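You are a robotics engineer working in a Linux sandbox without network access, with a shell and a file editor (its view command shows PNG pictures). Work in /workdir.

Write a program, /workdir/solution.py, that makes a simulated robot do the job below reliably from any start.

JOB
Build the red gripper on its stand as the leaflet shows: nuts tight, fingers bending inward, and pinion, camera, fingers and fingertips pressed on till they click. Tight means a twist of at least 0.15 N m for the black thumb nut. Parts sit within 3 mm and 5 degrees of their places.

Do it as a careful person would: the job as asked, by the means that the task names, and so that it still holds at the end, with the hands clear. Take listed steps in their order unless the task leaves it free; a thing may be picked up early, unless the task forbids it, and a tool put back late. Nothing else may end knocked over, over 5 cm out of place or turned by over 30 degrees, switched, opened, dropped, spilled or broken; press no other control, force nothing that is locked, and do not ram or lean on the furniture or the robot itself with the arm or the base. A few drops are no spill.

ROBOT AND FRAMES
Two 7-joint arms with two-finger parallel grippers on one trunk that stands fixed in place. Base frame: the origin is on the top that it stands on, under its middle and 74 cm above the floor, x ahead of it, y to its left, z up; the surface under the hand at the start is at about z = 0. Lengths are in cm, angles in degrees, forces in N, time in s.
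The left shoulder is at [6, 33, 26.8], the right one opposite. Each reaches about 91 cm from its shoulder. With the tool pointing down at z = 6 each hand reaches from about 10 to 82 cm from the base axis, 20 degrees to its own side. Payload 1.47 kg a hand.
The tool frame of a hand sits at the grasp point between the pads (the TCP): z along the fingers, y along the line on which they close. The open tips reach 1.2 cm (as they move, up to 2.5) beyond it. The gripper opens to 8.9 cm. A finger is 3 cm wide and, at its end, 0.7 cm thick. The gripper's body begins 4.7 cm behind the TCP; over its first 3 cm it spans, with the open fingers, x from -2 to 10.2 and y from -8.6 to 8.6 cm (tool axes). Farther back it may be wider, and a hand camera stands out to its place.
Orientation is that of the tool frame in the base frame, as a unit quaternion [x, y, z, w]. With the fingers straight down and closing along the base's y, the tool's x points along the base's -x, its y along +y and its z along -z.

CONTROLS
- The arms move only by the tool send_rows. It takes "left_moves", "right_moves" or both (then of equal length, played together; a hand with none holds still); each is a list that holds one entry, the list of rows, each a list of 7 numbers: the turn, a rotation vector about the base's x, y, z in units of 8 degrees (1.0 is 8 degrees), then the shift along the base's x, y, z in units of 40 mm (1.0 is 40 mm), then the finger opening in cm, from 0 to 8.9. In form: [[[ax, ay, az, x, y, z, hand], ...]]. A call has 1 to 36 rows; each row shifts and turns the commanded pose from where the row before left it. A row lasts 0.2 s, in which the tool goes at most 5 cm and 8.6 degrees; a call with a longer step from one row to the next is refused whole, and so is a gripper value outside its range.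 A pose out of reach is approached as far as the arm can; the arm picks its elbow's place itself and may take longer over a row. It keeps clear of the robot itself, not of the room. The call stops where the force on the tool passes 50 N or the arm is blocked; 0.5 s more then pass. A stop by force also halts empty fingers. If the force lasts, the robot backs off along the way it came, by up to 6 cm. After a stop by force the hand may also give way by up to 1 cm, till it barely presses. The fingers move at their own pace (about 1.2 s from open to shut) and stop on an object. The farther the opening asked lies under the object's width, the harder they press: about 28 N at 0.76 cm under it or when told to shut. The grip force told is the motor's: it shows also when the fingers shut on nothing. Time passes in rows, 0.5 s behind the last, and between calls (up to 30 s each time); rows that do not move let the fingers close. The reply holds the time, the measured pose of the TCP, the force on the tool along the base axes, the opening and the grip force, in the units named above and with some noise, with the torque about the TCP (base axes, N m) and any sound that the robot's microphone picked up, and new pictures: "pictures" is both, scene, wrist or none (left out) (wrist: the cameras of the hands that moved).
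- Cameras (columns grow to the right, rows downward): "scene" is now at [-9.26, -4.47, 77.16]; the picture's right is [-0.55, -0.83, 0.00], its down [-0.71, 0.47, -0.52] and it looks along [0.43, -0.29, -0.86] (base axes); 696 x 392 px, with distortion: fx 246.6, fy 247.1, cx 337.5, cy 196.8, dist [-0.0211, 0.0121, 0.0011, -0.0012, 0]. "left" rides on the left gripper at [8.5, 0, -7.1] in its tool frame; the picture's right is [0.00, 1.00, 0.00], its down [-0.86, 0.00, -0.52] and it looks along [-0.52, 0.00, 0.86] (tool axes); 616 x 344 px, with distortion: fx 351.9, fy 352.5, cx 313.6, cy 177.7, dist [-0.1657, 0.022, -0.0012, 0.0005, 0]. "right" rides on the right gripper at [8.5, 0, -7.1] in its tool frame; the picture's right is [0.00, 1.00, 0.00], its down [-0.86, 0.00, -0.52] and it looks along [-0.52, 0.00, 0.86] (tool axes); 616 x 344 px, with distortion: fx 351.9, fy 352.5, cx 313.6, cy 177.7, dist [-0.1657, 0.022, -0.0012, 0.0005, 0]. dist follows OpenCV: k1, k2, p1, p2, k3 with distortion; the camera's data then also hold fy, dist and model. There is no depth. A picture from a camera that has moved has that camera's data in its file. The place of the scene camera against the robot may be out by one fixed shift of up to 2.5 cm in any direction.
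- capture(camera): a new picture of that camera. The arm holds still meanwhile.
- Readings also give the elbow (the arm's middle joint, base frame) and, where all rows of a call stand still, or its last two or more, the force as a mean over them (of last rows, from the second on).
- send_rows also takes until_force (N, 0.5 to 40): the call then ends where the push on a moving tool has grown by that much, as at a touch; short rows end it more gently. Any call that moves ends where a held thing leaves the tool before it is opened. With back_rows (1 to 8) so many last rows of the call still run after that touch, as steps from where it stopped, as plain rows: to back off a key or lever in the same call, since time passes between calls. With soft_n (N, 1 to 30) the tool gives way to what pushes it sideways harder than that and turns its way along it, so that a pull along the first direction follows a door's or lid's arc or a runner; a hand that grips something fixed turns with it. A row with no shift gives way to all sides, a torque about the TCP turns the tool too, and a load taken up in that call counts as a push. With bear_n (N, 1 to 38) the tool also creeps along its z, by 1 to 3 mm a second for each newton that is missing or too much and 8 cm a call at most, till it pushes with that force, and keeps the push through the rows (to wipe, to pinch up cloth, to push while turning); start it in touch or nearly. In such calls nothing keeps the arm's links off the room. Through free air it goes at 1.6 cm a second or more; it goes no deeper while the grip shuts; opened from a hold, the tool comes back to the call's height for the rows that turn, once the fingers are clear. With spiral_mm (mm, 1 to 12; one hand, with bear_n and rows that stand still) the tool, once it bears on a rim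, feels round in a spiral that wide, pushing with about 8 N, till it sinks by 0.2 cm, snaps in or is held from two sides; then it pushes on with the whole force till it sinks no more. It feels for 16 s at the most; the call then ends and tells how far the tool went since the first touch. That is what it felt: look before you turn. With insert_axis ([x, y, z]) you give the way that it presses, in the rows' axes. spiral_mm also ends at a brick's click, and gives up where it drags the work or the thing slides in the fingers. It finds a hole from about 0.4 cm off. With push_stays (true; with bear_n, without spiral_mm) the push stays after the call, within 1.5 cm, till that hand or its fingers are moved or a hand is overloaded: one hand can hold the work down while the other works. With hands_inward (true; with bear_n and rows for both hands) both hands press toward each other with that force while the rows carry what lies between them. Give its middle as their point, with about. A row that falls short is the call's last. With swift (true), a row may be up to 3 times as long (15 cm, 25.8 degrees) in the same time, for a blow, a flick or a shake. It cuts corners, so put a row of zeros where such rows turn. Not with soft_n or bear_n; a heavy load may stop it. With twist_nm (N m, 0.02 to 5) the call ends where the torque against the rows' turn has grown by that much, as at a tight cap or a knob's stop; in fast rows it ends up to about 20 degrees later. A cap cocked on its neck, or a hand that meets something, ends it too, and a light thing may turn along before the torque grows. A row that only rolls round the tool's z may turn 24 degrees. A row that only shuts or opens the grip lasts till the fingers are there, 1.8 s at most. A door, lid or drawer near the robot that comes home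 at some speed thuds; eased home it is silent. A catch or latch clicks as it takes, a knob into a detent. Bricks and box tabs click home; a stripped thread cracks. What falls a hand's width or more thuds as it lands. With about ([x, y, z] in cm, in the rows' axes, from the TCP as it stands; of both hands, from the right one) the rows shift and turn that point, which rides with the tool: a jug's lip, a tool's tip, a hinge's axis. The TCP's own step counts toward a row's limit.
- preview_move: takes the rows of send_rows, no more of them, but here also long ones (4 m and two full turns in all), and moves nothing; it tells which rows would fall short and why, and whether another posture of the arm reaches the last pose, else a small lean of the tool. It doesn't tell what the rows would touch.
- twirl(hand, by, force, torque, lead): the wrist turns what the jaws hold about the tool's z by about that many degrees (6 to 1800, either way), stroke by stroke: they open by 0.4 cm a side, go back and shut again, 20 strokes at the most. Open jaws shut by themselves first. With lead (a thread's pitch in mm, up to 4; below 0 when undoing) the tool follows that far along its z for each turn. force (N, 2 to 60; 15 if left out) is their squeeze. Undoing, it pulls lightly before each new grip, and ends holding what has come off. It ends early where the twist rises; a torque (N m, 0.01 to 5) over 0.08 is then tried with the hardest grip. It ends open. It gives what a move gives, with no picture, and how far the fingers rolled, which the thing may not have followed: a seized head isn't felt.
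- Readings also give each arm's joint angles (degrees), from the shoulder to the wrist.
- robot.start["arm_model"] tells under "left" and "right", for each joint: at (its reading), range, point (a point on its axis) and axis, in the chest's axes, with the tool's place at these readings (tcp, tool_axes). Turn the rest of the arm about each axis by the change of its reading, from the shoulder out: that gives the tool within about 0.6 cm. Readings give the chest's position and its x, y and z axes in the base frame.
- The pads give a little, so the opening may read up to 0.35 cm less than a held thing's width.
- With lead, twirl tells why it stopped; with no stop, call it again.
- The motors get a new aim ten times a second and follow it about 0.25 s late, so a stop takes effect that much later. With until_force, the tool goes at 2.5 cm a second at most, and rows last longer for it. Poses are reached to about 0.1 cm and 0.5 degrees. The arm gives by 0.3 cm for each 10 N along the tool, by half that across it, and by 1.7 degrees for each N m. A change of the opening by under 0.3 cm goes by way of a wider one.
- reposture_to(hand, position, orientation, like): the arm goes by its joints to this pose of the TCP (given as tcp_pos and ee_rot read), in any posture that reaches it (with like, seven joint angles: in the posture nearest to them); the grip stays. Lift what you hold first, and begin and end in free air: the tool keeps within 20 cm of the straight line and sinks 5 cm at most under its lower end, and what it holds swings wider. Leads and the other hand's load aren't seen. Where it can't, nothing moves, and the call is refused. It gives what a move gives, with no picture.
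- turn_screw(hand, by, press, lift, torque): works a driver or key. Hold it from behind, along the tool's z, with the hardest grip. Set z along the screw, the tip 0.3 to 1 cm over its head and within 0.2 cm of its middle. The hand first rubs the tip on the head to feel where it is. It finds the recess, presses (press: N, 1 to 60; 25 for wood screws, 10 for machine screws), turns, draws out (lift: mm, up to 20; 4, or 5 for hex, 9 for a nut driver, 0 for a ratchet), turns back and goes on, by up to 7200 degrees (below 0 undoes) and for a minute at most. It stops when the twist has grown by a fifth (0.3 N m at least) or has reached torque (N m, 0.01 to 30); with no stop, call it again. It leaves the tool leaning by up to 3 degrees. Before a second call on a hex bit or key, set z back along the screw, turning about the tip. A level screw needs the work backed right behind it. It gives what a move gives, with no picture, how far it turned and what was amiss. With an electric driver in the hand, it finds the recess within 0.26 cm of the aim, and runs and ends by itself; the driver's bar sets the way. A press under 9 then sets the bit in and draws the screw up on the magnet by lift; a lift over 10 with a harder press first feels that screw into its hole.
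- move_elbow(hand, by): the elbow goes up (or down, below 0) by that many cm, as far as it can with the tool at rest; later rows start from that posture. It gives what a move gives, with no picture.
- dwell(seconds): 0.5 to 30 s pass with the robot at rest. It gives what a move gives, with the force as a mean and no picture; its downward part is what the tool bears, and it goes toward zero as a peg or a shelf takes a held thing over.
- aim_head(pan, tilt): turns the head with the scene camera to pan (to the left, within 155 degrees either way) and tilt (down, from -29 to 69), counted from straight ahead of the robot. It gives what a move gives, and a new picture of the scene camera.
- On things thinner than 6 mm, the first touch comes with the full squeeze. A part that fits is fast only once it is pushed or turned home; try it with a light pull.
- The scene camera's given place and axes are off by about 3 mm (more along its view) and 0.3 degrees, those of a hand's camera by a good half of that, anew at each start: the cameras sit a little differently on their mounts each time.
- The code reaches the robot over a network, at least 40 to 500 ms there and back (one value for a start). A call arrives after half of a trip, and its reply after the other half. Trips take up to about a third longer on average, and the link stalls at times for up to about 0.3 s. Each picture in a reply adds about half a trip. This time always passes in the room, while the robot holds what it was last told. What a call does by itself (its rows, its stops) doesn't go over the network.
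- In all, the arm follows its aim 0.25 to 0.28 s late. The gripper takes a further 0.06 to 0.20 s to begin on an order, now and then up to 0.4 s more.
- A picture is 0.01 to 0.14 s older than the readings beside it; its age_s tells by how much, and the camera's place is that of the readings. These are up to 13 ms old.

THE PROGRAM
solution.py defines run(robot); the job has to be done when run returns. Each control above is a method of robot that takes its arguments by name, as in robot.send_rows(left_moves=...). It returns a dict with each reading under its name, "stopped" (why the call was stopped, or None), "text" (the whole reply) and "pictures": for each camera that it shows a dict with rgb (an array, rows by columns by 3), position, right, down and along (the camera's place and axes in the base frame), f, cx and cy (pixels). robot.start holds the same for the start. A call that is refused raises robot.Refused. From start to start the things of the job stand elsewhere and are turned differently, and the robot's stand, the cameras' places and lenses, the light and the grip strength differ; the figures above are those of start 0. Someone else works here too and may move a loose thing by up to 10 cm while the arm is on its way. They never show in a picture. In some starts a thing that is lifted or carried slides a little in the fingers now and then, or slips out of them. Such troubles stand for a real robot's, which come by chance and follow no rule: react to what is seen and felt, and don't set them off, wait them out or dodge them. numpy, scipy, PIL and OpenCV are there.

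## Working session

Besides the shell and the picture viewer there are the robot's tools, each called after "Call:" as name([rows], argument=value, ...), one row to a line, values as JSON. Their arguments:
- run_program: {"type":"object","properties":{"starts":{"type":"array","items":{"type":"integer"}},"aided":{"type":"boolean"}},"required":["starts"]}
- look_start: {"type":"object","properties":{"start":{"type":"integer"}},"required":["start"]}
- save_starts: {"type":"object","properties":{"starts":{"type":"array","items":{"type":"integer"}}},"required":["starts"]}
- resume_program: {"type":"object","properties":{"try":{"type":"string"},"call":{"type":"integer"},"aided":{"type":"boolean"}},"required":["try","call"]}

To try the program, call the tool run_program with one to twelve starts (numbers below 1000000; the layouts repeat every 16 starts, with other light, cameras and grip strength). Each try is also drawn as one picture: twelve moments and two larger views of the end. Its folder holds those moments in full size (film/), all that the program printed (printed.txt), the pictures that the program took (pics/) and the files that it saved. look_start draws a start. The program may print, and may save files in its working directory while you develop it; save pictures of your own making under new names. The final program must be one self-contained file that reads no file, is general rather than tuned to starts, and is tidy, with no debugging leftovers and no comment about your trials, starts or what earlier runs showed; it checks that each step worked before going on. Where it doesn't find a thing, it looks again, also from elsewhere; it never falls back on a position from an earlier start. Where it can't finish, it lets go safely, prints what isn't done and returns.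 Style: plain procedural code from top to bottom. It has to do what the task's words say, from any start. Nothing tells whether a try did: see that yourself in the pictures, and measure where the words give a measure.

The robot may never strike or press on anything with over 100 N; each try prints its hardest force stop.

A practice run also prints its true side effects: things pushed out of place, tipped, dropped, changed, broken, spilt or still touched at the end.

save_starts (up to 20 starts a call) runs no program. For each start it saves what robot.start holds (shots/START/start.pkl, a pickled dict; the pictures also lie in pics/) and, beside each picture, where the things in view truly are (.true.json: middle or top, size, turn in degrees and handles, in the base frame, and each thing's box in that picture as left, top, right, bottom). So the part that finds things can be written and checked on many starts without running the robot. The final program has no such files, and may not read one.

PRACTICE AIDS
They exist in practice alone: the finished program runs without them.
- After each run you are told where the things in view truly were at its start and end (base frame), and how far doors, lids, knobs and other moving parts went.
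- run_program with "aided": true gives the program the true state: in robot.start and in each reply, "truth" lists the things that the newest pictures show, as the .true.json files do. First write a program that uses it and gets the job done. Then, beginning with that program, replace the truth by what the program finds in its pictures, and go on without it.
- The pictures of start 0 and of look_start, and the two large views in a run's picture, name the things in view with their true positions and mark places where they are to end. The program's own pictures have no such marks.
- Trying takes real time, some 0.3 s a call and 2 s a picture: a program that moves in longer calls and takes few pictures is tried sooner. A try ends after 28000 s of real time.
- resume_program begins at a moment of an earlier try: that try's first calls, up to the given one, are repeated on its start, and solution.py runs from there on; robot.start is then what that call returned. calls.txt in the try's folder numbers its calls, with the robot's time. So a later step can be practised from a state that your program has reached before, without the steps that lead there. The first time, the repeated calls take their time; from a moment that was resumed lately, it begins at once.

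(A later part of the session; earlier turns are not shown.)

Call:
run_program(starts=[208,209,210,211,212,213,214,215,216,217,218,219])

```text
start 208: the program ran to its end; ended at 1641 s after 588 calls; force stops 0; side effects: none; picture: runs/031_start208/film.png
truly, at the start (base frame, cm): servo motor middle [19.5, -9.5, 2.5], turned -153.0 degrees; motor driver middle [21.6, -25.8, 1.6], turned 85.0 degrees; spacer sleeve middle [9.6, -46.5, 1.1], turned 88.0 degrees; spacer sleeve middle [37.4, -14.4, 1.1], turned -113.0 degrees; spacer sleeve middle [17.1, -25.0, 1.1], turned 29.0 degrees; spacer sleeve middle [22.5, -42.8, 1.1], turned 40.0 degrees; guide deck middle [36.5, -24.6, 0.8], turned -79.0 degrees; slotted cover middle [29.6, -90.4, 0.7], turned -5.0 degrees; toothed slider middle [22.0, -31.7, 1.6], turned 37.0 degrees; toothed slider middle [43.5, -71.9, 1.6], turned 148.0 degrees; black thumb nut middle [36.0, -55.4, 1.0], turned -125.0 degrees; black thumb nut middle [19.8, -72.2, 1.0], turned 57.0 degrees; black thumb nut middle [39.1, -40.5, 1.0], turned 45.0 degrees; black thumb nut middle [10.4, -42.2, 1.0], turned -1.0 degrees; brass pinion middle [31.1, -6.9, 0.5], turned 81.0 degrees; gripper finger middle [20.5, -57.9, 2.9], turned -70.0 degrees
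truly, at the end (base frame, cm): servo motor middle [29.3, -47.1, 4.9], turned -90.0 degrees; motor driver middle [29.3, -51.5, 4.0], turned 90.0 degrees; spacer sleeve middle [32.4, -54.2, 4.9], turned -56.0 degrees; spacer sleeve middle [26.2, -54.3, 4.9], turned -32.0 degrees; spacer sleeve middle [26.3, -41.8, 4.9], turned 152.0 degrees; guide deck middle [29.3, -48.0, 6.8], turned -90.0 degrees; slotted cover middle [29.3, -48.0, 8.3], turned 90.0 degrees; black thumb nut middle [26.2, -54.2, 9.4], turned 106.0 degrees; black thumb nut middle [26.2, -41.8, 9.4], turned 175.0 degrees; black thumb nut middle [32.4, -41.8, 9.4], turned 38.0 degrees; black thumb nut middle [32.4, -54.2, 9.4], turned -26.0 degrees; brass pinion middle [29.3, -48.1, 7.1], turned 158.0 degrees; gripper finger middle [29.3, -44.9, 11.4], turned -90.0 degrees; rubber fingertip middle [29.3, -45.7, 13.9], turned 90.0 degrees; gripper finger middle [29.2, -51.0, 11.4], turned 90.0 degrees; rubber fingertip middle [29.2, -50.2, 13.9], turned 90.0 degrees
The gripper is built.

start 209: the program ran to its end; ended at 1589 s after 562 calls; force stops 0; side effects: none; picture: runs/031_start209/film.png
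truly, at the start (base frame, cm): servo motor middle [19.5, -12.6, 2.5], turned 179.0 degrees; spacer sleeve middle [7.4, 20.4, 1.1], turned 151.0 degrees; spacer sleeve middle [12.1, 18.1, 1.1], turned -71.0 degrees; spacer sleeve middle [30.7, 26.1, 1.1], turned -50.0 degrees; guide deck middle [38.4, 31.5, 0.8], turned -80.0 degrees; slotted cover middle [32.1, -3.8, 0.7], turned 179.0 degrees; toothed slider middle [24.4, 29.9, 1.6], turned 94.0 degrees; toothed slider middle [28.6, -22.1, 1.6], turned 70.0 degrees; black thumb nut middle [12.5, 23.5, 1.0], turned -150.0 degrees; black thumb nut middle [28.0, -16.0, 1.0], turned 85.0 degrees; black thumb nut middle [19.1, 6.0, 1.0], turned -164.0 degrees; black thumb nut middle [23.5, -27.6, 1.0], turned -173.0 degrees; brass pinion middle [39.1, 16.6, 0.5], turned 148.0 degrees; gripper finger middle [11.9, 6.8, 2.9], turned -147.0 degrees; rubber fingertip middle [16.7, 13.5, 1.0], turned -179.0 degrees; gripper finger middle [38.7, -17.1, 2.9], turned -127.0 degrees
truly, at the end (base frame, cm): spacer sleeve middle [26.3, 18.2, 4.9], turned -176.0 degrees; spacer sleeve middle [32.4, 18.2, 4.9], turned 34.0 degrees; guide deck middle [29.3, 12.0, 6.8], turned -90.0 degrees; slotted cover middle [29.3, 11.9, 8.3], turned -90.0 degrees; toothed slider middle [28.7, 13.4, 8.1], turned -89.0 degrees; black thumb nut middle [32.4, 5.8, 9.4], turned -108.0 degrees; black thumb nut middle [26.2, 5.8, 9.4], turned -60.0 degrees; black thumb nut middle [32.4, 18.2, 9.4], turned -32.0 degrees; black thumb nut middle [26.2, 18.2, 9.4], turned -136.0 degrees; gripper finger middle [29.3, 8.7, 11.4], turned 90.0 degrees; rubber fingertip middle [29.3, 9.5, 13.9], turned -90.0 degrees; gripper finger middle [29.3, 15.3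, 11.4], turned -89.0 degrees; rubber fingertip middle [29.3, 14.5, 13.9], turned -90.0 degrees; palm camera middle [29.3, 11.9, 9.2], turned 103.0 degrees
The gripper is built.

start 210: the program ran to its end; ended at 1788 s after 588 calls; force stops 0; side effects: none; picture: runs/031_start210/film.png
truly, at the start (base frame, cm): servo motor middle [41.0, 7.0, 2.5], turned -159.0 degrees; motor driver middle [53.9, 37.5, 1.6], turned -63.0 degrees; spacer sleeve middle [24.4, 21.8, 1.1], turned -92.0 degrees; spacer sleeve middle [19.4, 11.1, 1.1], turned -27.0 degrees; spacer sleeve middle [15.2, 24.3, 1.1], turned 101.0 degrees; spacer sleeve middle [29.6, 25.2, 1.1], turned 125.0 degrees; guide deck middle [40.4, 21.8, 0.8], turned -79.0 degrees; slotted cover middle [36.1, -6.3, 0.7], turned -70.0 degrees; toothed slider middle [20.9, 34.0, 1.6], turned -60.0 degrees; toothed slider middle [15.4, 1.9, 1.6], turned -150.0 degrees; black thumb nut middle [14.4, 8.7, 1.0], turned 172.0 degrees; black thumb nut middle [31.2, -22.2, 1.0], turned 93.0 degrees; black thumb nut middle [24.3, -17.3, 1.0], turned -20.0 degrees; black thumb nut middle [22.9, -4.8, 1.0], turned 102.0 degrees; brass pinion middle [32.2, 44.5, 0.5], turned -173.0 degrees; gripper finger middle [10.0, -12.7, 2.9], turned -160.0 degrees
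truly, at the end (base frame, cm): spacer sleeve middle [26.2, 5.8, 4.9], turned -172.0 degrees; spacer sleeve middle [32.4, 18.3, 4.9], turned 37.0 degrees; spacer sleeve middle [26.2, 18.3, 4.9], turned -29.0 degrees; spacer sleeve middle [32.4, 5.8, 4.9], turned 14.0 degrees; guide deck middle [29.3, 12.0, 6.8], turned -90.0 degrees; slotted cover middle [29.3, 12.0, 8.3], turned 90.0 degrees; toothed slider middle [30.0, 10.8, 8.1], turned 90.0 degrees; black thumb nut middle [26.2, 18.2, 9.4], turned -161.0 degrees; black thumb nut middle [26.2, 5.8, 9.4], turned -161.0 degrees; black thumb nut middle [32.4, 18.2, 9.4], turned -101.0 degrees; black thumb nut middle [32.4, 5.8, 9.4], turned 70.0 degrees; gripper finger middle [29.3, 8.8, 11.4], turned 90.0 degrees; rubber fingertip middle [29.4, 14.4, 13.9], turned -90.0 degrees; gripper finger middle [29.4, 15.2, 11.4], turned -90.0 degrees; rubber fingertip middle [29.3, 9.6, 13.9], turned -90.0 degrees; palm camera middle [29.3, 12.0, 9.2], turned -145.0 degrees
The gripper is built.

start 211: the program ran to its end; ended at 1912 s after 611 calls; force stops 0; side effects: none; picture: runs/031_start211/film.png
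truly, at the start (base frame, cm): servo motor middle [17.1, -24.9, 2.5], turned -86.0 degrees; motor driver middle [11.3, -12.4, 1.6], turned -15.0 degrees; spacer sleeve middle [38.1, -20.7, 1.1], turned 86.0 degrees; spacer sleeve middle [38.4, -24.2, 1.1], turned -17.0 degrees; spacer sleeve middle [45.2, -8.9, 1.1], turned -109.0 degrees; spacer sleeve middle [13.9, -19.8, 1.1], turned -123.0 degrees; guide deck middle [37.0, -10.3, 0.8], turned -86.0 degrees; slotted cover middle [32.7, -45.2, 0.7], turned -9.0 degrees; toothed slider middle [21.4, 12.5, 1.6], turned -46.0 degrees; toothed slider middle [49.2, -65.9, 1.6], turned 131.0 degrees; black thumb nut middle [24.9, -17.7, 1.0], turned -86.0 degrees; black thumb nut middle [28.8, -62.5, 1.0], turned 139.0 degrees; brass pinion middle [18.4, -17.6, 0.5], turned -164.0 degrees; gripper finger middle [7.1, -21.3, 2.9], turned -93.0 degrees; rubber fingertip middle [28.6, -15.0, 1.0], turned 10.0 degrees; gripper finger middle [42.9, -29.5, 2.9], turned 67.0 degrees
truly, at the end (base frame, cm): spacer sleeve middle [26.1, -21.8, 4.9], turned -167.0 degrees; spacer sleeve middle [32.4, -34.2, 4.9], turned -20.0 degrees; spacer sleeve middle [26.2, -34.2, 4.9], turned 127.0 degrees; guide deck middle [29.3, -28.0, 6.8], turned -90.0 degrees; slotted cover middle [29.3, -28.0, 8.3], turned 89.0 degrees; black thumb nut middle [32.4, -34.2, 9.4], turned 112.0 degrees; black thumb nut middle [32.4, -21.8, 9.4], turned 168.0 degrees; black thumb nut middle [26.2, -34.2, 9.4], turned 70.0 degrees; black thumb nut middle [26.2, -21.8, 9.4], turned -171.0 degrees; gripper finger middle [29.4, -31.3, 11.4], turned 90.0 degrees; rubber fingertip middle [29.4, -30.5, 13.9], turned -90.0 degrees; gripper finger middle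 [29.4, -24.8, 11.4], turned -90.0 degrees; rubber fingertip middle [29.4, -25.6, 13.9], turned -89.0 degrees; palm camera middle [29.3, -28.0, 9.2], turned -147.0 degrees; folded orange t-shirt middle [-18.5, 95.0, 3.1], turned 1.0 degrees; folded orange t-shirt middle [-18.9, 95.3, 1.0], turned -1.0 degrees
The gripper is built.

start 212: the program ran to its end; ended at 1093 s after 386 calls; force stops 0; side effects: none; picture: runs/031_start212/film.png
truly, at the start (base frame, cm): servo motor middle [20.9, -0.3, 2.5], turned -135.0 degrees; motor driver middle [39.4, 46.0, 1.6], turned -92.0 degrees; spacer sleeve middle [38.8, 17.6, 1.1], turned -47.0 degrees; spacer sleeve middle [29.1, 29.9, 1.1], turned -62.0 degrees; guide deck middle [2.4, 48.2, 0.8], turned -116.0 degrees; slotted cover middle [36.2, -1.0, 0.7], turned -79.0 degrees; toothed slider middle [43.5, -14.4, 1.6], turned -29.0 degrees; black thumb nut middle [34.3, 26.9, 1.0], turned 77.0 degrees; black thumb nut middle [11.7, -10.1, 1.0], turned 14.0 degrees; black thumb nut middle [32.2, -17.5, 1.0], turned -39.0 degrees; black thumb nut middle [18.3, -13.7, 1.0], turned 125.0 degrees; brass pinion middle [38.3, 28.6, 0.5], turned 179.0 degrees; gripper finger middle [17.1, 10.5, 2.9], turned 109.0 degrees; rubber fingertip middle [12.7, 12.4, 1.0], turned -5.0 degrees; gripper finger middle [21.3, -7.9, 2.9], turned -82.0 degrees; rubber fingertip middle [10.6, -0.9, 1.0], turned 3.0 degrees
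truly, at the end (base frame, cm): servo motor middle [24.3, 17.9, 4.9], turned -91.0 degrees; motor driver middle [24.3, 13.3, 4.0], turned -90.0 degrees; spacer sleeve middle [21.2, 23.2, 4.9], turned 27.0 degrees; spacer sleeve middle [27.4, 23.1, 4.9], turned 43.0 degrees; spacer sleeve middle [27.4, 10.8, 4.9], turned -144.0 degrees; spacer sleeve middle [21.2, 10.8, 4.9], turned -49.0 degrees; slotted cover middle [36.2, -1.0, 0.7], turned -79.0 degrees; toothed slider middle [43.5, -14.4, 1.6], turned -29.0 degrees; black thumb nut middle [34.3, 26.9, 1.0], turned 77.0 degrees; black thumb nut middle [11.7, -10.1, 1.0], turned 14.0 degrees; black thumb nut middle [32.2, -17.5, 1.0], turned -39.0 degrees; black thumb nut middle [18.3, -13.7, 1.0], turned 125.0 degrees; brass pinion middle [38.3, 28.6, 0.5], turned 179.0 degrees; gripper finger middle [17.1, 10.5, 2.9], turned 109.0 degrees; rubber fingertip middle [12.7, 12.4, 1.0], turned -5.0 degrees; gripper finger middle [21.3, -7.9, 2.9], turned -82.0 degrees
Not done: these parts are not on the stand: deck, pinion, slider, slider, cover, nut, nut, nut, nut, camera, finger, finger, fingertip, fingertip

start 213: the program ran to its end; ended at 2214 s after 572 calls; force stops 0; side effects: none; picture: runs/031_start213/film.png
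truly, at the start (base frame, cm): servo motor middle [47.1, 57.0, 2.5], turned 152.0 degrees; motor driver middle [50.5, 48.9, 1.6], turned 43.0 degrees; spacer sleeve middle [35.1, 27.8, 1.1], turned 84.0 degrees; spacer sleeve middle [34.6, 44.8, 1.1], turned -6.0 degrees; spacer sleeve middle [21.9, 26.1, 1.1], turned -110.0 degrees; spacer sleeve middle [26.4, 22.5, 1.1], turned -105.0 degrees; guide deck middle [47.2, 26.8, 0.8], turned -148.0 degrees; slotted cover middle [15.4, 6.4, 0.7], turned -146.0 degrees; toothed slider middle [55.6, 39.7, 1.6], turned 82.0 degrees; toothed slider middle [4.1, 15.0, 1.6], turned 52.0 degrees; black thumb nut middle [5.5, -16.0, 1.0], turned -26.0 degrees; black thumb nut middle [34.3, 0.5, 1.0], turned 82.0 degrees; black thumb nut middle [21.6, 17.5, 1.0], turned -177.0 degrees; black thumb nut middle [6.3, -8.1, 1.0], turned -110.0 degrees; brass pinion middle [39.7, 16.2, 0.5], turned 37.0 degrees; gripper finger middle [28.4, 28.6, 2.9], turned -175.0 degrees
truly, at the end (base frame, cm): spacer sleeve middle [27.0, 9.4, 4.9], turned -55.0 degrees; spacer sleeve middle [35.8, 18.3, 4.9], turned -119.0 degrees; spacer sleeve middle [31.4, 22.6, 4.9], turned -70.0 degrees; guide deck middle [29.3, 16.1, 6.8], turned -135.0 degrees; slotted cover middle [29.2, 16.0, 8.3], turned -135.0 degrees; toothed slider middle [29.7, 17.3, 8.1], turned -135.0 degrees; black thumb nut middle [22.6, 13.9, 9.4], turned -170.0 degrees; black thumb nut middle [35.8, 18.2, 9.4], turned 59.0 degrees; black thumb nut middle [27.0, 9.5, 9.4], turned -152.0 degrees; black thumb nut middle [31.4, 22.6, 9.4], turned -33.0 degrees; gripper finger middle [27.0, 13.8, 11.4], turned 45.0 degrees; rubber fingertip middle [31.0, 17.7, 13.9],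 turned -136.0 degrees; gripper finger middle [31.5, 18.2, 11.4], turned -135.0 degrees; rubber fingertip middle [27.5, 14.4, 13.9], turned -136.0 degrees; palm camera middle [29.2, 16.0, 9.2], turned -159.0 degrees
Not done: these parts may not be tight, clicked in or fully down: nut

start 214: the program ran to its end; ended at 2211 s after 785 calls; force stops 0; side effects: none; picture: runs/031_start214/film.png
truly, at the start (base frame, cm): servo motor middle [15.6, -25.3, 2.5], turned 1.0 degrees; motor driver middle [21.4, -14.6, 1.6], turned 106.0 degrees; spacer sleeve middle [42.8, -18.2, 1.1], turned -10.0 degrees; spacer sleeve middle [21.3, -5.6, 1.1], turned 180.0 degrees; spacer sleeve middle [35.1, 10.8, 1.1], turned -138.0 degrees; spacer sleeve middle [7.0, -3.3, 1.1], turned 57.0 degrees; guide deck middle [33.0, -8.8, 0.8], turned -102.0 degrees; slotted cover middle [31.7, -44.8, 0.7], turned -121.0 degrees; toothed slider middle [20.9, 9.1, 1.6], turned -180.0 degrees; toothed slider middle [24.8, -66.1, 1.6], turned 116.0 degrees; black thumb nut middle [34.2, -67.0, 1.0], turned -26.0 degrees; black thumb nut middle [35.6, -58.2, 1.0], turned 127.0 degrees; black thumb nut middle [22.9, -57.4, 1.0], turned 38.0 degrees; black thumb nut middle [20.6, -38.5, 1.0], turned 142.0 degrees; brass pinion middle [18.0, -20.3, 0.5], turned -169.0 degrees; gripper finger middle [37.4, -26.0, 2.9], turned 136.0 degrees
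truly, at the end (base frame, cm): spacer sleeve middle [32.4, -34.2, 4.9], turned 180.0 degrees; spacer sleeve middle [26.2, -21.9, 4.9], turned -148.0 degrees; spacer sleeve middle [26.2, -34.3, 4.9], turned 34.0 degrees; guide deck middle [29.4, -28.0, 6.8], turned -90.0 degrees; slotted cover middle [29.3, -28.0, 8.3], turned -90.0 degrees; black thumb nut middle [26.2, -21.8, 9.4], turned -119.0 degrees; black thumb nut middle [26.2, -34.2, 9.4], turned 69.0 degrees; black thumb nut middle [32.4, -34.2, 9.4], turned -72.0 degrees; black thumb nut middle [32.4, -21.8, 9.4], turned -117.0 degrees; gripper finger middle [29.3, -24.9, 11.4], turned -92.0 degrees; rubber fingertip middle [29.3, -25.7, 13.9], turned -93.0 degrees; gripper finger middle [29.4, -31.2, 11.4], turned 90.0 degrees; rubber fingertip middle [29.4, -30.4, 13.9], turned 88.0 degrees; palm camera middle [29.3, -28.0, 9.2], turned -175.0 degrees; blue cam middle [23.8, 71.7, 0.5], turned -98.0 degrees
The gripper is built.

start 215: the program ran to its end; ended at 1771 s after 555 calls; force stops 0; side effects: none; picture: runs/031_start215/film.png
truly, at the start (base frame, cm): servo motor middle [17.8, 19.5, 2.5], turned 63.0 degrees; motor driver middle [31.2, 46.5, 1.6], turned -32.0 degrees; spacer sleeve middle [65.3, 22.7, 1.1], turned 146.0 degrees; spacer sleeve middle [20.7, 25.4, 1.1], turned -84.0 degrees; spacer sleeve middle [26.0, 29.5, 1.1], turned -98.0 degrees; spacer sleeve middle [42.1, 23.6, 1.1], turned 162.0 degrees; guide deck middle [51.9, 21.3, 0.8], turned -129.0 degrees; slotted cover middle [9.0, -16.6, 0.7], turned 50.0 degrees; toothed slider middle [39.7, 33.9, 1.6], turned -65.0 degrees; toothed slider middle [26.4, -18.6, 1.6], turned -42.0 degrees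; black thumb nut middle [33.5, 1.4, 1.0], turned -169.0 degrees; black thumb nut middle [13.4, 10.5, 1.0], turned -27.0 degrees; black thumb nut middle [19.6, -12.3, 1.0], turned -39.0 degrees; black thumb nut middle [36.7, 10.4, 1.0], turned -127.0 degrees; brass pinion middle [43.6, 37.9, 0.5], turned -98.0 degrees; gripper finger middle [17.3, 7.1, 2.9], turned -117.0 degrees
truly, at the end (base frame, cm): spacer sleeve middle [22.6, 13.8, 4.9], turned -97.0 degrees; spacer sleeve middle [31.4, 22.6, 4.9], turned -15.0 degrees; spacer sleeve middle [27.0, 9.4, 4.9], turned -165.0 degrees; spacer sleeve middle [35.8, 18.2, 4.9], turned -112.0 degrees; guide deck middle [29.2, 16.1, 6.8], turned -135.0 degrees; slotted cover middle [29.3, 16.0, 8.3], turned 45.0 degrees; toothed slider middle [28.8, 14.7, 8.1], turned 45.0 degrees; black thumb nut middle [31.4, 22.6, 9.4], turned -75.0 degrees; black thumb nut middle [27.0, 9.5, 9.4], turned -89.0 degrees; black thumb nut middle [22.6, 13.9, 9.4], turned -173.0 degrees; black thumb nut middle [35.8, 18.2, 9.4], turned -115.0 degrees; gripper finger middle [27.0, 13.8, 11.4], turned 45.0 degrees; rubber fingertip middle [30.9, 17.7, 13.9], turned 47.0 degrees; gripper finger middle [31.4, 18.3, 11.4], turned -135.0 degrees; rubber fingertip middle [27.5, 14.4, 13.9], turned 44.0 degrees
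The gripper is built.

start 216: the program ran to its end; ended at 1919 s after 607 calls; force stops 0; side effects: none; picture: runs/031_start216/film.png
truly, at the start (base frame, cm): servo motor middle [58.1, 20.1, 2.5], turned 54.0 degrees; motor driver middle [29.5, 39.5, 1.6], turned 37.0 degrees; spacer sleeve middle [56.9, 47.0, 1.1], turned 108.0 degrees; spacer sleeve middle [20.9, 16.5, 1.1], turned 176.0 degrees; spacer sleeve middle [41.0, 9.9, 1.1], turned 47.0 degrees; spacer sleeve middle [41.7, 21.4, 1.1], turned -110.0 degrees; guide deck middle [52.4, 25.2, 0.8], turned -135.0 degrees; slotted cover middle [18.6, -5.4, 0.7], turned -149.0 degrees; toothed slider middle [34.5, 56.1, 1.6], turned 96.0 degrees; toothed slider middle [-9.0, 5.4, 1.6], turned 48.0 degrees; black thumb nut middle [25.3, 7.0, 1.0], turned 100.0 degrees; black thumb nut middle [-1.3, -14.8, 1.0], turned 103.0 degrees; black thumb nut middle [15.5, 24.6, 1.0], turned -161.0 degrees; black thumb nut middle [29.1, -23.1, 1.0], turned 78.0 degrees; brass pinion middle [33.4, 33.5, 0.5], turned -180.0 degrees; gripper finger middle [5.5, 20.2, 2.9], turned -129.0 degrees
truly, at the end (base frame, cm): spacer sleeve middle [22.6, 13.8, 4.9], turned -73.0 degrees; spacer sleeve middle [27.0, 9.5, 4.9], turned -123.0 degrees; spacer sleeve middle [35.8, 18.2, 4.9], turned 90.0 degrees; spacer sleeve middle [31.4, 22.7, 4.9], turned -52.0 degrees; guide deck middle [29.3, 16.1, 6.8], turned -135.0 degrees; slotted cover middle [29.2, 16.1, 8.3], turned -135.0 degrees; black thumb nut middle [31.4, 22.6, 9.4], turned -130.0 degrees; black thumb nut middle [22.6, 13.9, 9.4], turned 94.0 degrees; black thumb nut middle [35.8, 18.2, 9.4], turned 167.0 degrees; black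 thumb nut middle [27.0, 9.5, 9.4], turned 40.0 degrees; gripper finger middle [26.9, 13.7, 11.4], turned 45.0 degrees; rubber fingertip middle [27.5, 14.3, 13.9], turned 46.0 degrees; gripper finger middle [31.5, 18.3, 11.4], turned -134.0 degrees; rubber fingertip middle [30.9, 17.7, 13.9], turned 47.0 degrees; palm camera middle [29.2, 16.1, 9.2], turned 58.0 degrees
The gripper is built.

start 217: the program ran to its end; ended at 2128 s after 615 calls; force stops 0; side effects: none; picture: runs/031_start217/film.png
truly, at the start (base frame, cm): servo motor middle [11.1, -20.0, 2.5], turned -74.0 degrees; motor driver middle [21.7, -7.7, 1.6], turned -151.0 degrees; spacer sleeve middle [23.6, -23.0, 1.1], turned -159.0 degrees; spacer sleeve middle [27.7, -26.2, 1.1], turned -142.0 degrees; spacer sleeve middle [36.4, -32.4, 1.1], turned -153.0 degrees; spacer sleeve middle [34.6, -22.9, 1.1], turned 82.0 degrees; guide deck middle [41.4, -22.3, 0.8], turned 90.0 degrees; slotted cover middle [39.9, -56.9, 0.7], turned -100.0 degrees; toothed slider middle [17.3, 3.5, 1.6], turned 66.0 degrees; toothed slider middle [38.6, -44.3, 1.6], turned 82.0 degrees; black thumb nut middle [30.9, -80.2, 1.0], turned -123.0 degrees; black thumb nut middle [22.8, -44.4, 1.0], turned 115.0 degrees; black thumb nut middle [16.7, -73.2, 1.0], turned 89.0 degrees; black thumb nut middle [27.7, -55.3, 1.0], turned -41.0 degrees; brass pinion middle [5.9, -23.6, 0.5], turned -90.0 degrees; gripper finger middle [23.9, -64.0, 2.9], turned 88.0 degrees
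truly, at the end (base frame, cm): servo motor middle [29.4, -37.0, 4.9], turned -90.0 degrees; motor driver middle [29.3, -41.6, 4.0], turned 90.0 degrees; spacer sleeve middle [26.2, -31.8, 4.9], turned -144.0 degrees; spacer sleeve middle [32.4, -44.2, 4.9], turned 62.0 degrees; spacer sleeve middle [26.2, -44.2, 4.9], turned -39.0 degrees; guide deck middle [29.4, -38.0, 6.8], turned 90.0 degrees; slotted cover middle [29.3, -38.1, 8.3], turned -90.0 degrees; toothed slider middle [30.0, -39.2, 8.1], turned 89.0 degrees; black thumb nut middle [32.4, -44.2, 9.4], turned -60.0 degrees; black thumb nut middle [32.4, -31.8, 9.4], turned -180.0 degrees; black thumb nut middle [26.2, -31.8, 9.4], turned 143.0 degrees; black thumb nut middle [26.2, -44.2, 9.4], turned 179.0 degrees; brass pinion middle [29.4, -38.0, 7.1], turned 168.0 degrees; gripper finger middle [29.4, -41.2, 11.4], turned 89.0 degrees; rubber fingertip middle [29.3, -35.4, 14.0], turned -90.0 degrees; gripper finger middle [29.3, -34.6, 11.4], turned -89.0 degrees
The gripper is built.

start 218: the program ran to its end; ended at 1096 s after 395 calls; force stops 0; side effects: none; picture: runs/031_start218/film.png
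truly, at the start (base frame, cm): motor driver middle [24.1, 25.3, 1.6], turned -11.0 degrees; spacer sleeve middle [44.9, 25.4, 1.1], turned -33.0 degrees; spacer sleeve middle [40.5, 2.9, 1.1], turned 111.0 degrees; spacer sleeve middle [22.3, 18.7, 1.1], turned 101.0 degrees; spacer sleeve middle [53.3, 42.9, 1.1], turned -148.0 degrees; guide deck middle [32.2, 40.0, 0.8], turned -14.0 degrees; slotted cover middle [26.0, -1.4, 0.7], turned -79.0 degrees; toothed slider middle [49.7, 18.4, 1.6], turned -107.0 degrees; toothed slider middle [9.2, -6.6, 1.6], turned -21.0 degrees; black thumb nut middle [28.6, -18.7, 1.0], turned -141.0 degrees; black thumb nut middle [2.2, -12.0, 1.0], turned 77.0 degrees; black thumb nut middle [0.7, 20.2, 1.0], turned 19.0 degrees; black thumb nut middle [34.1, 11.0, 1.0], turned 1.0 degrees; brass pinion middle [52.6, 27.5, 0.5], turned -56.0 degrees; gripper finger middle [17.6, 13.8, 2.9], turned 26.0 degrees; rubber fingertip middle [5.3, 17.5, 1.0], turned -50.0 degrees
truly, at the end (base frame, cm): servo motor middle [30.0, 16.8, 4.9], turned -135.0 degrees; motor driver middle [26.7, 13.5, 4.0], turned 45.0 degrees; spacer sleeve middle [35.8, 18.2, 4.9], turned 0.0 degrees; spacer sleeve middle [31.5, 22.6, 4.9], turned 11.0 degrees; spacer sleeve middle [22.3, 18.7, 1.1], turned 101.0 degrees; spacer sleeve middle [27.0, 9.5, 4.9], turned 106.0 degrees; guide deck middle [32.2, 40.0, 0.8], turned -14.0 degrees; slotted cover middle [26.0, -1.4, 0.7], turned -79.0 degrees; toothed slider middle [49.7, 18.4, 1.6], turned -107.0 degrees; toothed slider middle [9.2, -6.6, 1.6], turned -21.0 degrees; black thumb nut middle [28.6, -18.7, 1.0], turned -141.0 degrees; black thumb nut middle [2.2, -12.0, 1.0], turned 77.0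 degrees; black thumb nut middle [0.7, 20.2, 1.0], turned 19.0 degrees; black thumb nut middle [34.1, 11.0, 1.0], turned 1.0 degrees; brass pinion middle [52.6, 27.5, 0.5], turned -56.0 degrees; gripper finger middle [17.6, 13.8, 2.9], turned 26.0 degrees
Not done: these parts are not on the stand: sleeve, deck, pinion, slider, slider, cover, nut, nut, nut, nut, camera, finger, finger, fingertip, fingertip

start 219: the program ran to its end; ended at 2828 s after 1051 calls; force stops 0; side effects: none; picture: runs/031_start219/film.png
truly, at the start (base frame, cm): motor driver middle [36.5, 18.4, 1.6], turned 75.0 degrees; spacer sleeve middle [28.2, 40.6, 1.1], turned -104.0 degrees; spacer sleeve middle [17.5, 8.1, 1.1], turned -109.0 degrees; spacer sleeve middle [23.5, 29.5, 1.1], turned -11.0 degrees; spacer sleeve middle [26.0, 56.6, 1.1], turned 35.0 degrees; guide deck middle [33.0, 29.9, 0.8], turned 110.0 degrees; slotted cover middle [29.1, -2.8, 0.7], turned -68.0 degrees; toothed slider middle [21.7, 49.1, 1.6], turned -149.0 degrees; toothed slider middle [30.1, -23.3, 1.6], turned 94.0 degrees; black thumb nut middle [8.3, -22.0, 1.0], turned 92.0 degrees; black thumb nut middle [30.7, 11.3, 1.0], turned -10.0 degrees; black thumb nut middle [4.2, 8.8, 1.0], turned 116.0 degrees; black thumb nut middle [42.5, -5.3, 1.0], turned 122.0 degrees; gripper finger middle [10.7, 20.6, 2.9], turned -103.0 degrees; rubber fingertip middle [6.9, -16.4, 1.0], turned 152.0 degrees; gripper finger middle [18.6, -6.0, 2.9], turned 177.0 degrees
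truly, at the end (base frame, cm): motor driver middle [24.3, 13.5, 4.0], turned 90.0 degrees; spacer sleeve middle [27.4, 23.1, 4.9], turned -76.0 degrees; spacer sleeve middle [27.5, 10.8, 4.9], turned -117.0 degrees; guide deck middle [24.3, 16.9, 6.8], turned 90.0 degrees; slotted cover middle [24.3, 17.1, 8.3], turned -90.0 degrees; black thumb nut middle [27.4, 10.8, 9.4], turned 19.0 degrees; black thumb nut middle [21.2, 10.8, 9.4], turned -93.0 degrees; black thumb nut middle [27.4, 23.2, 9.4], turned 102.0 degrees; black thumb nut middle [21.2, 23.2, 9.4], turned -21.0 degrees; gripper finger middle [24.3, 20.1, 11.4], turned -89.0 degrees; rubber fingertip middle [24.4, 14.6, 13.9], turned 92.0 degrees; gripper finger middle [24.4, 13.8, 11.4], turned 92.0 degrees; rubber fingertip middle [24.3, 19.3, 13.9], turned 91.0 degrees; palm camera middle [24.3, 17.1, 9.2], turned 143.0 degrees
The gripper is built.
```

```bash
cd /workdir; cat dev/ls.sh; for s in 212; do echo == $s; awk '/=== STEP 6/{f=1} f' runs/031_start$s/log.txt | cut -c1-200 | head -90; done
```

```text
#!/bin/bash
# ls.sh run from_time to_time [max] [extra filter]
awk -v a=$2 -v b=$3 '$1>=a && $1<=b' /workdir/runs/$1/log.txt | grep -v "  stand \|  load \|REFUSED\|likeliest\|  seen \|  down False\|  built \|STOP send_rows stopped in row 2" | grep -v "${5:-zzzz}" | sed -E 's/([0-9]\.[0-9]{2})[0-9]/\1/g; s/ +/ /g; s/np.float64//g' | cut -c1-135 | head -${4:-50}
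== 212
328 #175 === STEP 6 deck cpu 55.634
328 #175 fetch deck left [ 1.988 48.189] 0.000 1.178 (0 0 0 0 0.700) [-66  -6 -35 162 171 -23 151] True 16.368 3.246
348 #188   seen (([ 2.309 48.212] 1.185 0.712))
353 #189   down False [ 0.004 -0.013 -0.032]
355 #190   grip 5.010 27.700 (0.100 0.100 0.700)
355 #191   load deck [ 0.008 -0.008  0.    -0.     0.    -0.207] 0.589
357 #192 bring [24.21  17.034 15.393] [ 41 -34   0 172   1  43 131] 1.996 2.338
358 #194 REFUSED reposture_to it found no way there; nothing moved
360 #194 STOP reposture_to stopped (left hand): the held thing left the tool; the commanded pose is now the measured one
360 #194 LOST deck [29.724 63.389 18.41 ]
361 #195 STOP reposture_to stopped (left hand): the held thing left the tool; the commanded pose is now the measured one
382 #203   peer deck [29.724 63.389  0.   ] True
382 #203 fetch deck left [33.939 66.339] 0.000 0.947 (2 0 30 0 0) [ -54   22    0  126   31   54 -148] False 26.030 1.090
390 #206   seen ()
417 #215   peer deck [20.586 58.33   0.   ] True
420 #217   peer deck [11.448 53.271  0.   ] True
420 #217   astray? deck [20.148 64.641  7.688] [ 0.456 -0.884 -0.107] 0.744 0.345 0 30
429 #219   peer deck [20.148 64.641  7.688] True
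429 #219 fetch deck left [34.011 66.297] 0.000 0.843 (2 0 30 0 0) [ -54   22    0  126   30   54 -148] False 29.812 1.140
436 #221   seen ()
464 #232   peer deck [ 2.309 48.212  0.   ] True
467 #234   peer deck [34.011 66.297  0.   ] True
467 #234   astray? deck [34.488 56.589  7.075] [-0.737  0.379 -0.56 ] 0.656 0.272 0 30
476 #236   peer deck [34.488 56.589  7.075] True
476 #236 fetch deck left [33.892 66.356] 0.000 0.808 (2 0 30 0 0) [ -54   22    0  126   31   54 -148] False 34.002 1.177
484 #238   seen ()
510 #248   peer deck [29.724 63.389  0.   ] True
514 #250   peer deck [20.586 58.33   0.   ] True
514 #250   astray? deck [33.86  56.649  8.902] [-0.887 -0.211 -0.41 ] 0.676 0.272 0 30
524 #252   peer deck [33.86  56.649  8.902] True
524 #252   astray? deck [18.319 70.069  5.33 ] [ 0.959 -0.039  0.282] 0.569 0.354 1 30
536 #254   peer deck [18.319 70.069  5.33 ] True
536 #254   astray? deck [17.351 79.9    9.227] [ 0.952 -0.005  0.306] 0.613 0.304 1 30
551 #256   peer deck [17.351 79.9    9.227] True
551 #256   astray? deck [17.591 84.539  8.633] [-0.972 -0.007 -0.234] 0.695 0.299 2 30
567 #258   peer deck [17.591 84.539  8.633] True
567 #258   astray? deck [19.788 85.614  8.162] [ 0.997 -0.043 -0.069] 0.526 0.305 3 30
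583 #260   peer deck [19.788 85.614  8.162] True
583 #260   astray? deck [20.217 84.123  5.014] [ 0.072  0.554 -0.829] 0.497 0.336 4 30
602 #262   peer deck [20.217 84.123  5.014] True
602 #262   astray? deck [20.928 86.749  4.286] [ 0.048 -0.011 -0.999] 0.487 0.337 5 30
622 #264   peer deck [20.928 86.749  4.286] True
622 #264   astray? deck [20.346 86.885  3.815] [ 0.952 -0.035 -0.304] 0.541 0.350 6 30
642 #266   peer deck [38.724 63.389  0.   ] True
642 #266   astray? deck [21.07  86.98   6.139] [ 0.907 -0.044 -0.418] 0.509 0.336 5 27
662 #268   peer deck [29.724 54.389  0.   ] True
662 #268   astray? deck [24.404 86.06   4.027] [ 0.776 -0.623 -0.094] 0.481 0.316 4 30
682 #270   peer deck [24.404 86.06   4.027] True
682 #270   astray? deck [22.752 85.676  3.915] [ 0.98  -0.2    0.007] 0.490 0.317 4 30
701 #272   peer deck [29.724 72.389  0.   ] True
701 #272   astray? deck [36.356 60.267  3.727] [ 0.215 -0.354  0.91 ] 0.572 0.376 3 26
722 #274   peer deck [36.356 60.267  3.727] True
739 #284   likeliest deck ((178 0.340 0.340) (180 0.360 0.360) (1 0.470 0.470) (0 0.480 0.480))
739 #284   inspected deck [33.806 66.306  0.931] [ 0. -0.  1.] 0.485 4
763 #293   peer deck [33.889 66.127  0.79 ] True
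770 #295   peer deck [29.724 63.389  0.   ] True
770 #295   astray? deck [33.788 66.293  1.211] [ 0.026 -0.051  0.998] 0.711 -0.042 2 30
780 #297   peer deck [33.788 66.293  1.211] True
780 #297   astray? deck [33.794 66.295  1.214] [ 0.022 -0.052  0.998] 0.713 -0.042 3 15
789 #299   peer deck [20.586 58.33   0.   ] True
789 #299   astray? deck [33.806 66.289  1.219] [ 0.021 -0.052  0.998] 0.714 -0.049 4 4
799 #301   peer deck [33.806 66.289  1.219] True
799 #301   astray? deck [33.808 66.297  1.218] [ 0.021 -0.052  0.998] 0.721 -0.045 5 5
812 #303   peer deck [11.448 53.271  0.   ] True
812 #303   astray? deck [33.808 66.297  1.218] [ 0.021 -0.052  0.998] 0.694 -0.072 5 7
825 #305   peer deck [ 2.309 48.212  0.   ] True
825 #305   astray? deck [33.872 66.342  1.155] [ 0.02  -0.054  0.998] 0.571 -0.097 4 9
839 #307   peer deck [24.889 66.127  0.79 ] True
839 #307   astray? deck [33.815 66.305  1.216] [ 0.019 -0.052  0.998] 0.685 -0.100 4 5
853 #310   peer deck [29.724 63.389  0.   ] True
853 #310   astray? deck [33.819 66.303  1.203] [ 0.019 -0.052  0.998] 0.701 -0.095 4 4
864 #312   peer deck [33.889 57.127  0.79 ] True
864 #312   astray? deck [33.805 66.311  1.206] [ 0.02  -0.052  0.998] 0.698 -0.089 4 10
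878 #314   peer deck [42.889 66.127  0.79 ] True
878 #314   astray? deck [33.795 66.304  1.205] [ 0.02  -0.053  0.998] 0.690 -0.093 4 8
889 #317   peer deck [33.889 75.127  0.79 ] True
889 #317   astray? deck [33.791 66.313  1.195] [ 0.021 -0.053  0.998] 0.715 -0.065 5 14
902 #320   peer deck [20.724 63.389  0.   ] True
902 #320   astray? deck [33.794 66.315  1.196] [ 0.021 -0.053  0.998] 0.733 -0.046 6 7
916 #322   peer deck [38.724 63.389  0.   ] True
916 #322   astray? deck [33.796 66.316  1.194] [ 0.021 -0.053  0.998] 0.726 -0.043 6 10
932 #324   peer deck [20.586 58.33   0.   ] True
932 #324   astray? deck [33.794 66.313  1.195] [ 0.021 -0.053  0.998] 0.705 -0.059 5 9
945 #326   peer deck [33.794 66.313  1.195] True
945 #326   astray? deck [33.793 66.311  1.197] [ 0.021 -0.053  0.998] 0.709 -0.059 5 12
958 #328   peer deck [29.724 72.389  0.   ] True
958 #328   astray? deck [33.793 66.314  1.19 ] [ 0.021 -0.053  0.998] 0.708 -0.059 5 15
973 #330   peer deck [29.724 54.389  0.   ] True
973 #330   astray? deck [33.801 66.308  1.197] [ 0.02  -0.053  0.998] 0.714 -0.056 5 10
1093 #385 END
```

```bash
cd /workdir && grep -n "twirl\|STEP 1[1-5]\|SLID\|LOST\|spiral" runs/031_start213/log.txt | cut -c1-420 | head -60
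```

```text
50:216 #97   spiral [ 0.035  0.036 -0.186]  (left joints allow a turn about the tool's z of: [220.0, -140.0] the left tool went since the first touch: [-0.02, 0.09, -0.22] stopped in row 2 (left hand): it sank and bears again, or is held from two sides; the commanded pose is now the measured one)
67:265 #122   spiral [-0.13  -0.043 -0.038]  (left joints allow a turn about the tool's z of: [130.0, -280.0] the left tool went since the first touch: [-0.14, -0.07, -0.08] stopped in row 2 (left hand): it sank and bears again, or is held from two sides; the commanded pose is now the measured one)
84:316 #147   spiral [ 0.028 -0.014 -0.1  ]  (left joints allow a turn about the tool's z of: [270.0, -170.0] the left tool went since the first touch: [-0.12, -0.01, -5.78] stopped in row 2 (left hand): it sank and bears again, or is held from two sides; the commanded pose is now the measured one)
101:369 #172   spiral [ 0.036 -0.042 -0.06 ]  (left joints allow a turn about the tool's z of: [250.0, -160.0] the left tool went since the first touch: [-0.02, -0.02, -5.69] stopped in row 2 (left hand): it sank and bears again, or is held from two sides; the commanded pose is now the measured one)
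186:569 #292 === STEP 11 nut cpu 87.509
198:664 #312   twirl [35.85  18.103 11.917] ((fingers rolled: 1140.0 strokes: 7) {'stopped': None, 'fingers rolled': 1140.0, 'strokes': 7})
199:724 #313   twirl [35.81  18.143 11.777] ((fingers rolled: 900.0 strokes: 6) {'stopped': None, 'fingers rolled': 900.0, 'strokes': 6})
200:748 #314 STOP twirl the twist at the wrist rose to the torque asked for
201:748 #314   twirl [35.82  18.123 11.737] ((fingers rolled: 134.0 strokes: 3 stopped: the twist at the wrist rose to the torque asked for) {'stopped': 'the twist at the wrist rose to the torque asked for', 'fingers rolled': 134.0, 'strokes': 3})
205:750 #317 === STEP 12 nut cpu 89.790
219:791 #339   spiral [ 0.039 -0.003  0.456]  (right joints allow a turn about the tool's z of: [290.0, -60.0] the right tool went since the first touch: [-0.05, -0.12, -0.62] stopped in row 2 (right hand): it sank and bears again, or is held from two sides; the commanded pose is now the measured one)
220:854 #340   twirl [27.071  9.478 12.444] ((fingers rolled: 1170.0 strokes: 7) {'stopped': None, 'fingers rolled': 1170.0, 'strokes': 7})
221:930 #341 STOP twirl the twist at the wrist rose to the torque asked for
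222:930 #341   twirl [27.111  9.528 12.154] ((fingers rolled: 1006.0 strokes: 8 stopped: the twist at the wrist rose to the torque asked for) {'stopped': 'the twist at the wrist rose to the torque asked for', 'fingers rolled': 1006.0, 'strokes': 8})
226:933 #344 === STEP 13 nut cpu 96.086
238:1038 #367   twirl [31.491 22.63  11.982] ((fingers rolled: 1090.0 strokes: 7) {'stopped': None, 'fingers rolled': 1090.0, 'strokes': 7})
239:1108 #368   twirl [31.481 22.58  11.582] ((fingers rolled: 1060.0 strokes: 7) {'stopped': None, 'fingers rolled': 1060.0, 'strokes': 7})
240:1173 #369   twirl [31.441 22.61  11.472] ((fingers rolled: 599.0 strokes: 6) {'stopped': None, 'fingers rolled': 599.0, 'strokes': 6})
241:1236 #370   twirl [31.531 22.57  11.182] ((fingers rolled: 443.0 strokes: 9) {'stopped': None, 'fingers rolled': 443.0, 'strokes': 9})
242:1300 #371 STOP twirl the twist at the wrist rose to the torque asked for
243:1300 #371   twirl [31.521 22.61  11.032] ((fingers rolled: 419.0 strokes: 8 stopped: the twist at the wrist rose to the torque asked for) {'stopped': 'the twist at the wrist rose to the torque asked for', 'fingers rolled': 419.0, 'strokes': 8})
247:1304 #374 === STEP 14 nut cpu 103.303
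267:1426 #408   twirl [22.714 13.879 11.859] ((fingers rolled: 1170.0 strokes: 7) {'stopped': None, 'fingers rolled': 1170.0, 'strokes': 7})
268:1486 #409   twirl [22.694 13.959 11.659] ((fingers rolled: 890.0 strokes: 6) {'stopped': None, 'fingers rolled': 890.0, 'strokes': 6})
269:1553 #410   twirl [22.714 13.879 11.519] ((fingers rolled: 300.0 strokes: 8) {'stopped': None, 'fingers rolled': 300.0, 'strokes': 8})
270:1637 #411   twirl [22.674 13.829 11.079] ((fingers rolled: 700.0 strokes: 10) {'stopped': None, 'fingers rolled': 700.0, 'strokes': 10})
271:1723 #412   twirl [22.764 13.849 10.969] ((fingers rolled: 520.0 strokes: 11) {'stopped': None, 'fingers rolled': 520.0, 'strokes': 11})
272:1789 #413   twirl [22.704 13.849 10.889] ((fingers rolled: 971.0 strokes: 7) {'stopped': None, 'fingers rolled': 971.0, 'strokes': 7})
273:1854 #414   twirl [22.724 13.869 10.859] ((fingers rolled: 409.0 strokes: 8) {'stopped': None, 'fingers rolled': 409.0, 'strokes': 8})
274:1929 #415   twirl [22.754 13.849 10.879] ((fingers rolled: 496.0 strokes: 9) {'stopped': None, 'fingers rolled': 496.0, 'strokes': 9})
278:1932 #418 === STEP 15 camera cpu 113.580
```

```bash
cd /workdir && awk '/=== STEP 2 /{f=1} f' runs/031_start218/log.txt | grep -v "  load\|  stand\|  built" | cut -c1-200 | head -90
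```

```text
156 #77 === STEP 2 sleeve cpu 33.164
156 #77 fetch sleeve left [45.001 25.597] 0.000 1.308 (0 0 0 0 0) [ 11   9   0 144   0  27  -6] True 4.280 3.382
173 #87   seen (([44.776 25.441] 1.160 0.718))
178 #88   down False [ 0.015  0.047 -0.055]
179 #89   grip 1.360 27.600 (0.500 -0.300 -0.100)
181 #91 bring [35.711 18.293 15.141] [ 26  -8   0 156   0  32  41] 1.783 0.595
192 #97   sink 4 [ 0.065 -0.029  0.02 ] (-0.600 0.500 1.300) (0.010 -0.010 0.010) True 
196 #100   fastened True True
196 #100 === STEP 3 sleeve cpu 35.783
196 #100 fetch sleeve left [22.141 18.767] 0.000 1.214 (0 0 15 0 0.700) [  32  -22    0  174   24   36 -134] True 14.414 0.496
219 #110   seen ()
219 #110 fetch sleeve left [53.478 43.06 ] 0.000 1.327 (0 0 0 0 0) [-12  22   0 125   0  33 -13] True 4.357 4.000
226 #114   seen (([53.169 43.028] 1.170 0.725))
232 #115   down False [-0.023  0.054 -0.024]
233 #116   grip 1.380 27.600 (0.300 -0.400 -1.000)
235 #118 bring [26.825  9.466 15.178] [ 49 -12   0 160   0  32 -56] 1.817 0.619
246 #123   sink 4 [ 0.024 -0.018  0.028] (-1.000 0.600 0.700) (0.050 0.010 -0.030) True 
250 #126   fastened True True
250 #126 === STEP 4 sleeve cpu 47.056
250 #126 fetch sleeve left [40.664  3.127] 0.000 1.232 (0 0 0 0 0) [ 41  18   0 131   0  31 -70] True 4.698 2.527
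268 #136   seen (([40.442  2.982] 1.083 0.676))
274 #138   down False [-0.017 -0.079  0.041]
275 #139   grip 0.020 23.000 (0.000 -0.900 0.800)
278 #141 fetch sleeve right [40.442  2.982] 0.000 1.083 (0 0 0 0 0) [ 46  23   0 122   0  34 -92] True 7.263 3.046
293 #149 calibrate right 3 [-0.008 -0.05  -0.441  0.123 -0.015 -0.007  0.07   0.131  0.036] 0.691 [29.122 16.178  0.008]
300 #152   seen ()
300 #152 fetch sleeve right [32.904  0.226] 0.000 0.992 (0 0 0 0 0) [  51   14    0  138    0   29 -127] True 5.860 2.934
302 #154   seen (([32.902  0.241] 1.132 0.668))
307 #155   down False [-0.005 -0.045 -0.029]
309 #156   grip 1.400 27.700 (0.800 -0.500 0.200)
311 #158 bring [31.368 22.641 15.188] [66 38  0 91  0 52 -9] 3.383 0.611
322 #163   sink 4 [0.037 0.018 0.026] (0.200 0.400 1.300) (0.020 0.000 -0.020) True 
326 #166   fastened True True
326 #166 === STEP 5 sleeve cpu 51.837
326 #166 fetch sleeve left [22.141 18.767] 0.000 0.914 (0 0 15 0 0.700) [  32  -22    0  174   24   36 -134] True 15.909 0.513
356 #178   seen ()
361 #181   peer sleeve [22.141 18.767  0.   ] True
361 #181 fetch sleeve left [22.192 18.735] 0.000 0.968 (0 0 15 0 0.700) [ 48 -17   0 169 -14  40 153] True 15.651 0.181
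374 #184   seen ()
385 #188   peer sleeve [ 0.605 20.306  0.   ] True
392 #191   peer sleeve [ 5.125 17.541  0.   ] True
404 #196   peer sleeve [  2.005 -12.203   0.   ] True
404 #196   no way right [  63  -39    0  168   29   69 -132] [130  -9   0 147 -25  48 -62] 0
404 #196   no way right [  63  -39    0  168   29   69 -132] [133   4   0 122 -15  67 -40] 0
429 #203   peer sleeve [-5.679  1.123  0.   ] True
441 #208   peer sleeve [59.47  54.212  0.   ] True
446 #210   peer sleeve [22.192 18.735  0.   ] True
452 #212   no way right [ 19 -21   0  79   0 122   0] [-129  -42    0  169   -3   72   -8] 0
452 #212   no way right [ 19 -21   0  79   0 122   0] [-148  -41    0  168    1   71    2] 0
452 #212   no way right [ 19 -21   0  79   0 122   0] [-110  -49    0  172   -7   74  -17] 0
452 #212   peer sleeve [ -1. -38.   1.] False
452 #212   no way right [ 19 -21   0  79   0 122   0] [-151  -70    0  169    2   86   28] 0
452 #212   no way right [ 19 -21   0  79   0 122   0] [-100  -41    0  169   -3   71   -8] 0
452 #212   no way right [ 19 -21   0  79   0 122   0] [-102  -62    0  167   -1   81  -12] 0
452 #212   peer sleeve [  2. -41.   1.] False
452 #212   no way right [ 19 -21   0  79   0 122   0] [-129  -45    0  157   11   97 -160] 0
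452 #212   no way right [ 19 -21   0  79   0 122   0] [-110  -39    0  154    5   96 -171] 0
452 #212   no way right [ 19 -21   0  79   0 122   0] [-122  -62    0  166    2   80   28] 0
452 #212   peer sleeve [  5. -44.   1.] False
471 #214   peer sleeve [ 5.174 17.515  0.   ] True
474 #216   peer sleeve [ 5.635 -0.827  0.   ] True
480 #218   peer sleeve [16.095 -8.877  0.   ] True
480 #218   no way right [ 61 -43   0 170  15  47 -69] [-93 -57   0 174   2  68  26] 0
480 #218   no way right [ 61 -43   0 170  15  47 -69] [-101  -30    0  162    7   66   15] 0
480 #218   no way right [ 61 -43   0 170  15  47 -69] [-102  -34    0  151    9   93 -164] 0
480 #218   peer sleeve [  8. -47.   1.] False
480 #218   no way right [ 61 -43   0 170  15  47 -69] [-68 -60   0 162  -8  88 143] 0
480 #218   no way right [ 61 -43   0 170  15  47 -69] [-114  -29    0  154   12   71   30] 0
480 #218   no way right [ 61 -43   0 170  15  47 -69] [-91 -55   0 174   5  64  57] 0
480 #218   peer sleeve [ 11. -50.   1.] False
480 #218   no way right [ 61 -43   0 170  15  47 -69] [-98 -51   0 176  22  60  70] 0
480 #218   no way right [ 61 -43   0 170  15  47 -69] [-114  -51    0  167   18   72   59] 0
480 #218   no way right [ 61 -43   0 170  15  47 -69] [-89 -60   0 167   5  73  90] 0
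480 #218   peer sleeve [ 17. -53.   1.] False
517 #222   peer sleeve [67.6 30.2  0. ] True
521 #224   peer sleeve [57.955 24.148  0.   ] True
526 #226   peer sleeve [71.5 64.   0. ] True
539 #232 fetch sleeve left [22.146 18.786] 0.000 0.828 (0 0 15 0 0.700) [  32  -22    0  174   24   36 -134] True 17.817 0.548
549 #235   seen ()
554 #238   peer sleeve [22.146 18.786  0.   ] True
559 #240   peer sleeve [64.5 60.   0. ] True
559 #240   peer sleeve [98.  69.5  0. ] False
559 #240   peer sleeve [101.   72.5   0. ] False
559 #240   peer sleeve [104.25  76.     0.  ] False
559 #240   peer sleeve [91.75 86.5   0.  ] False
569 #244   peer sleeve [-5.615  1.061  0.   ] True
578 #248   peer sleeve [76.24  52.151  0.   ] True
585 #251   peer sleeve [16.117 -8.889  0.   ] True
589 #253   peer sleeve [ 28.459 -18.694   0.   ] True
596 #256   peer sleeve [57.993 24.164  0.   ] True
```

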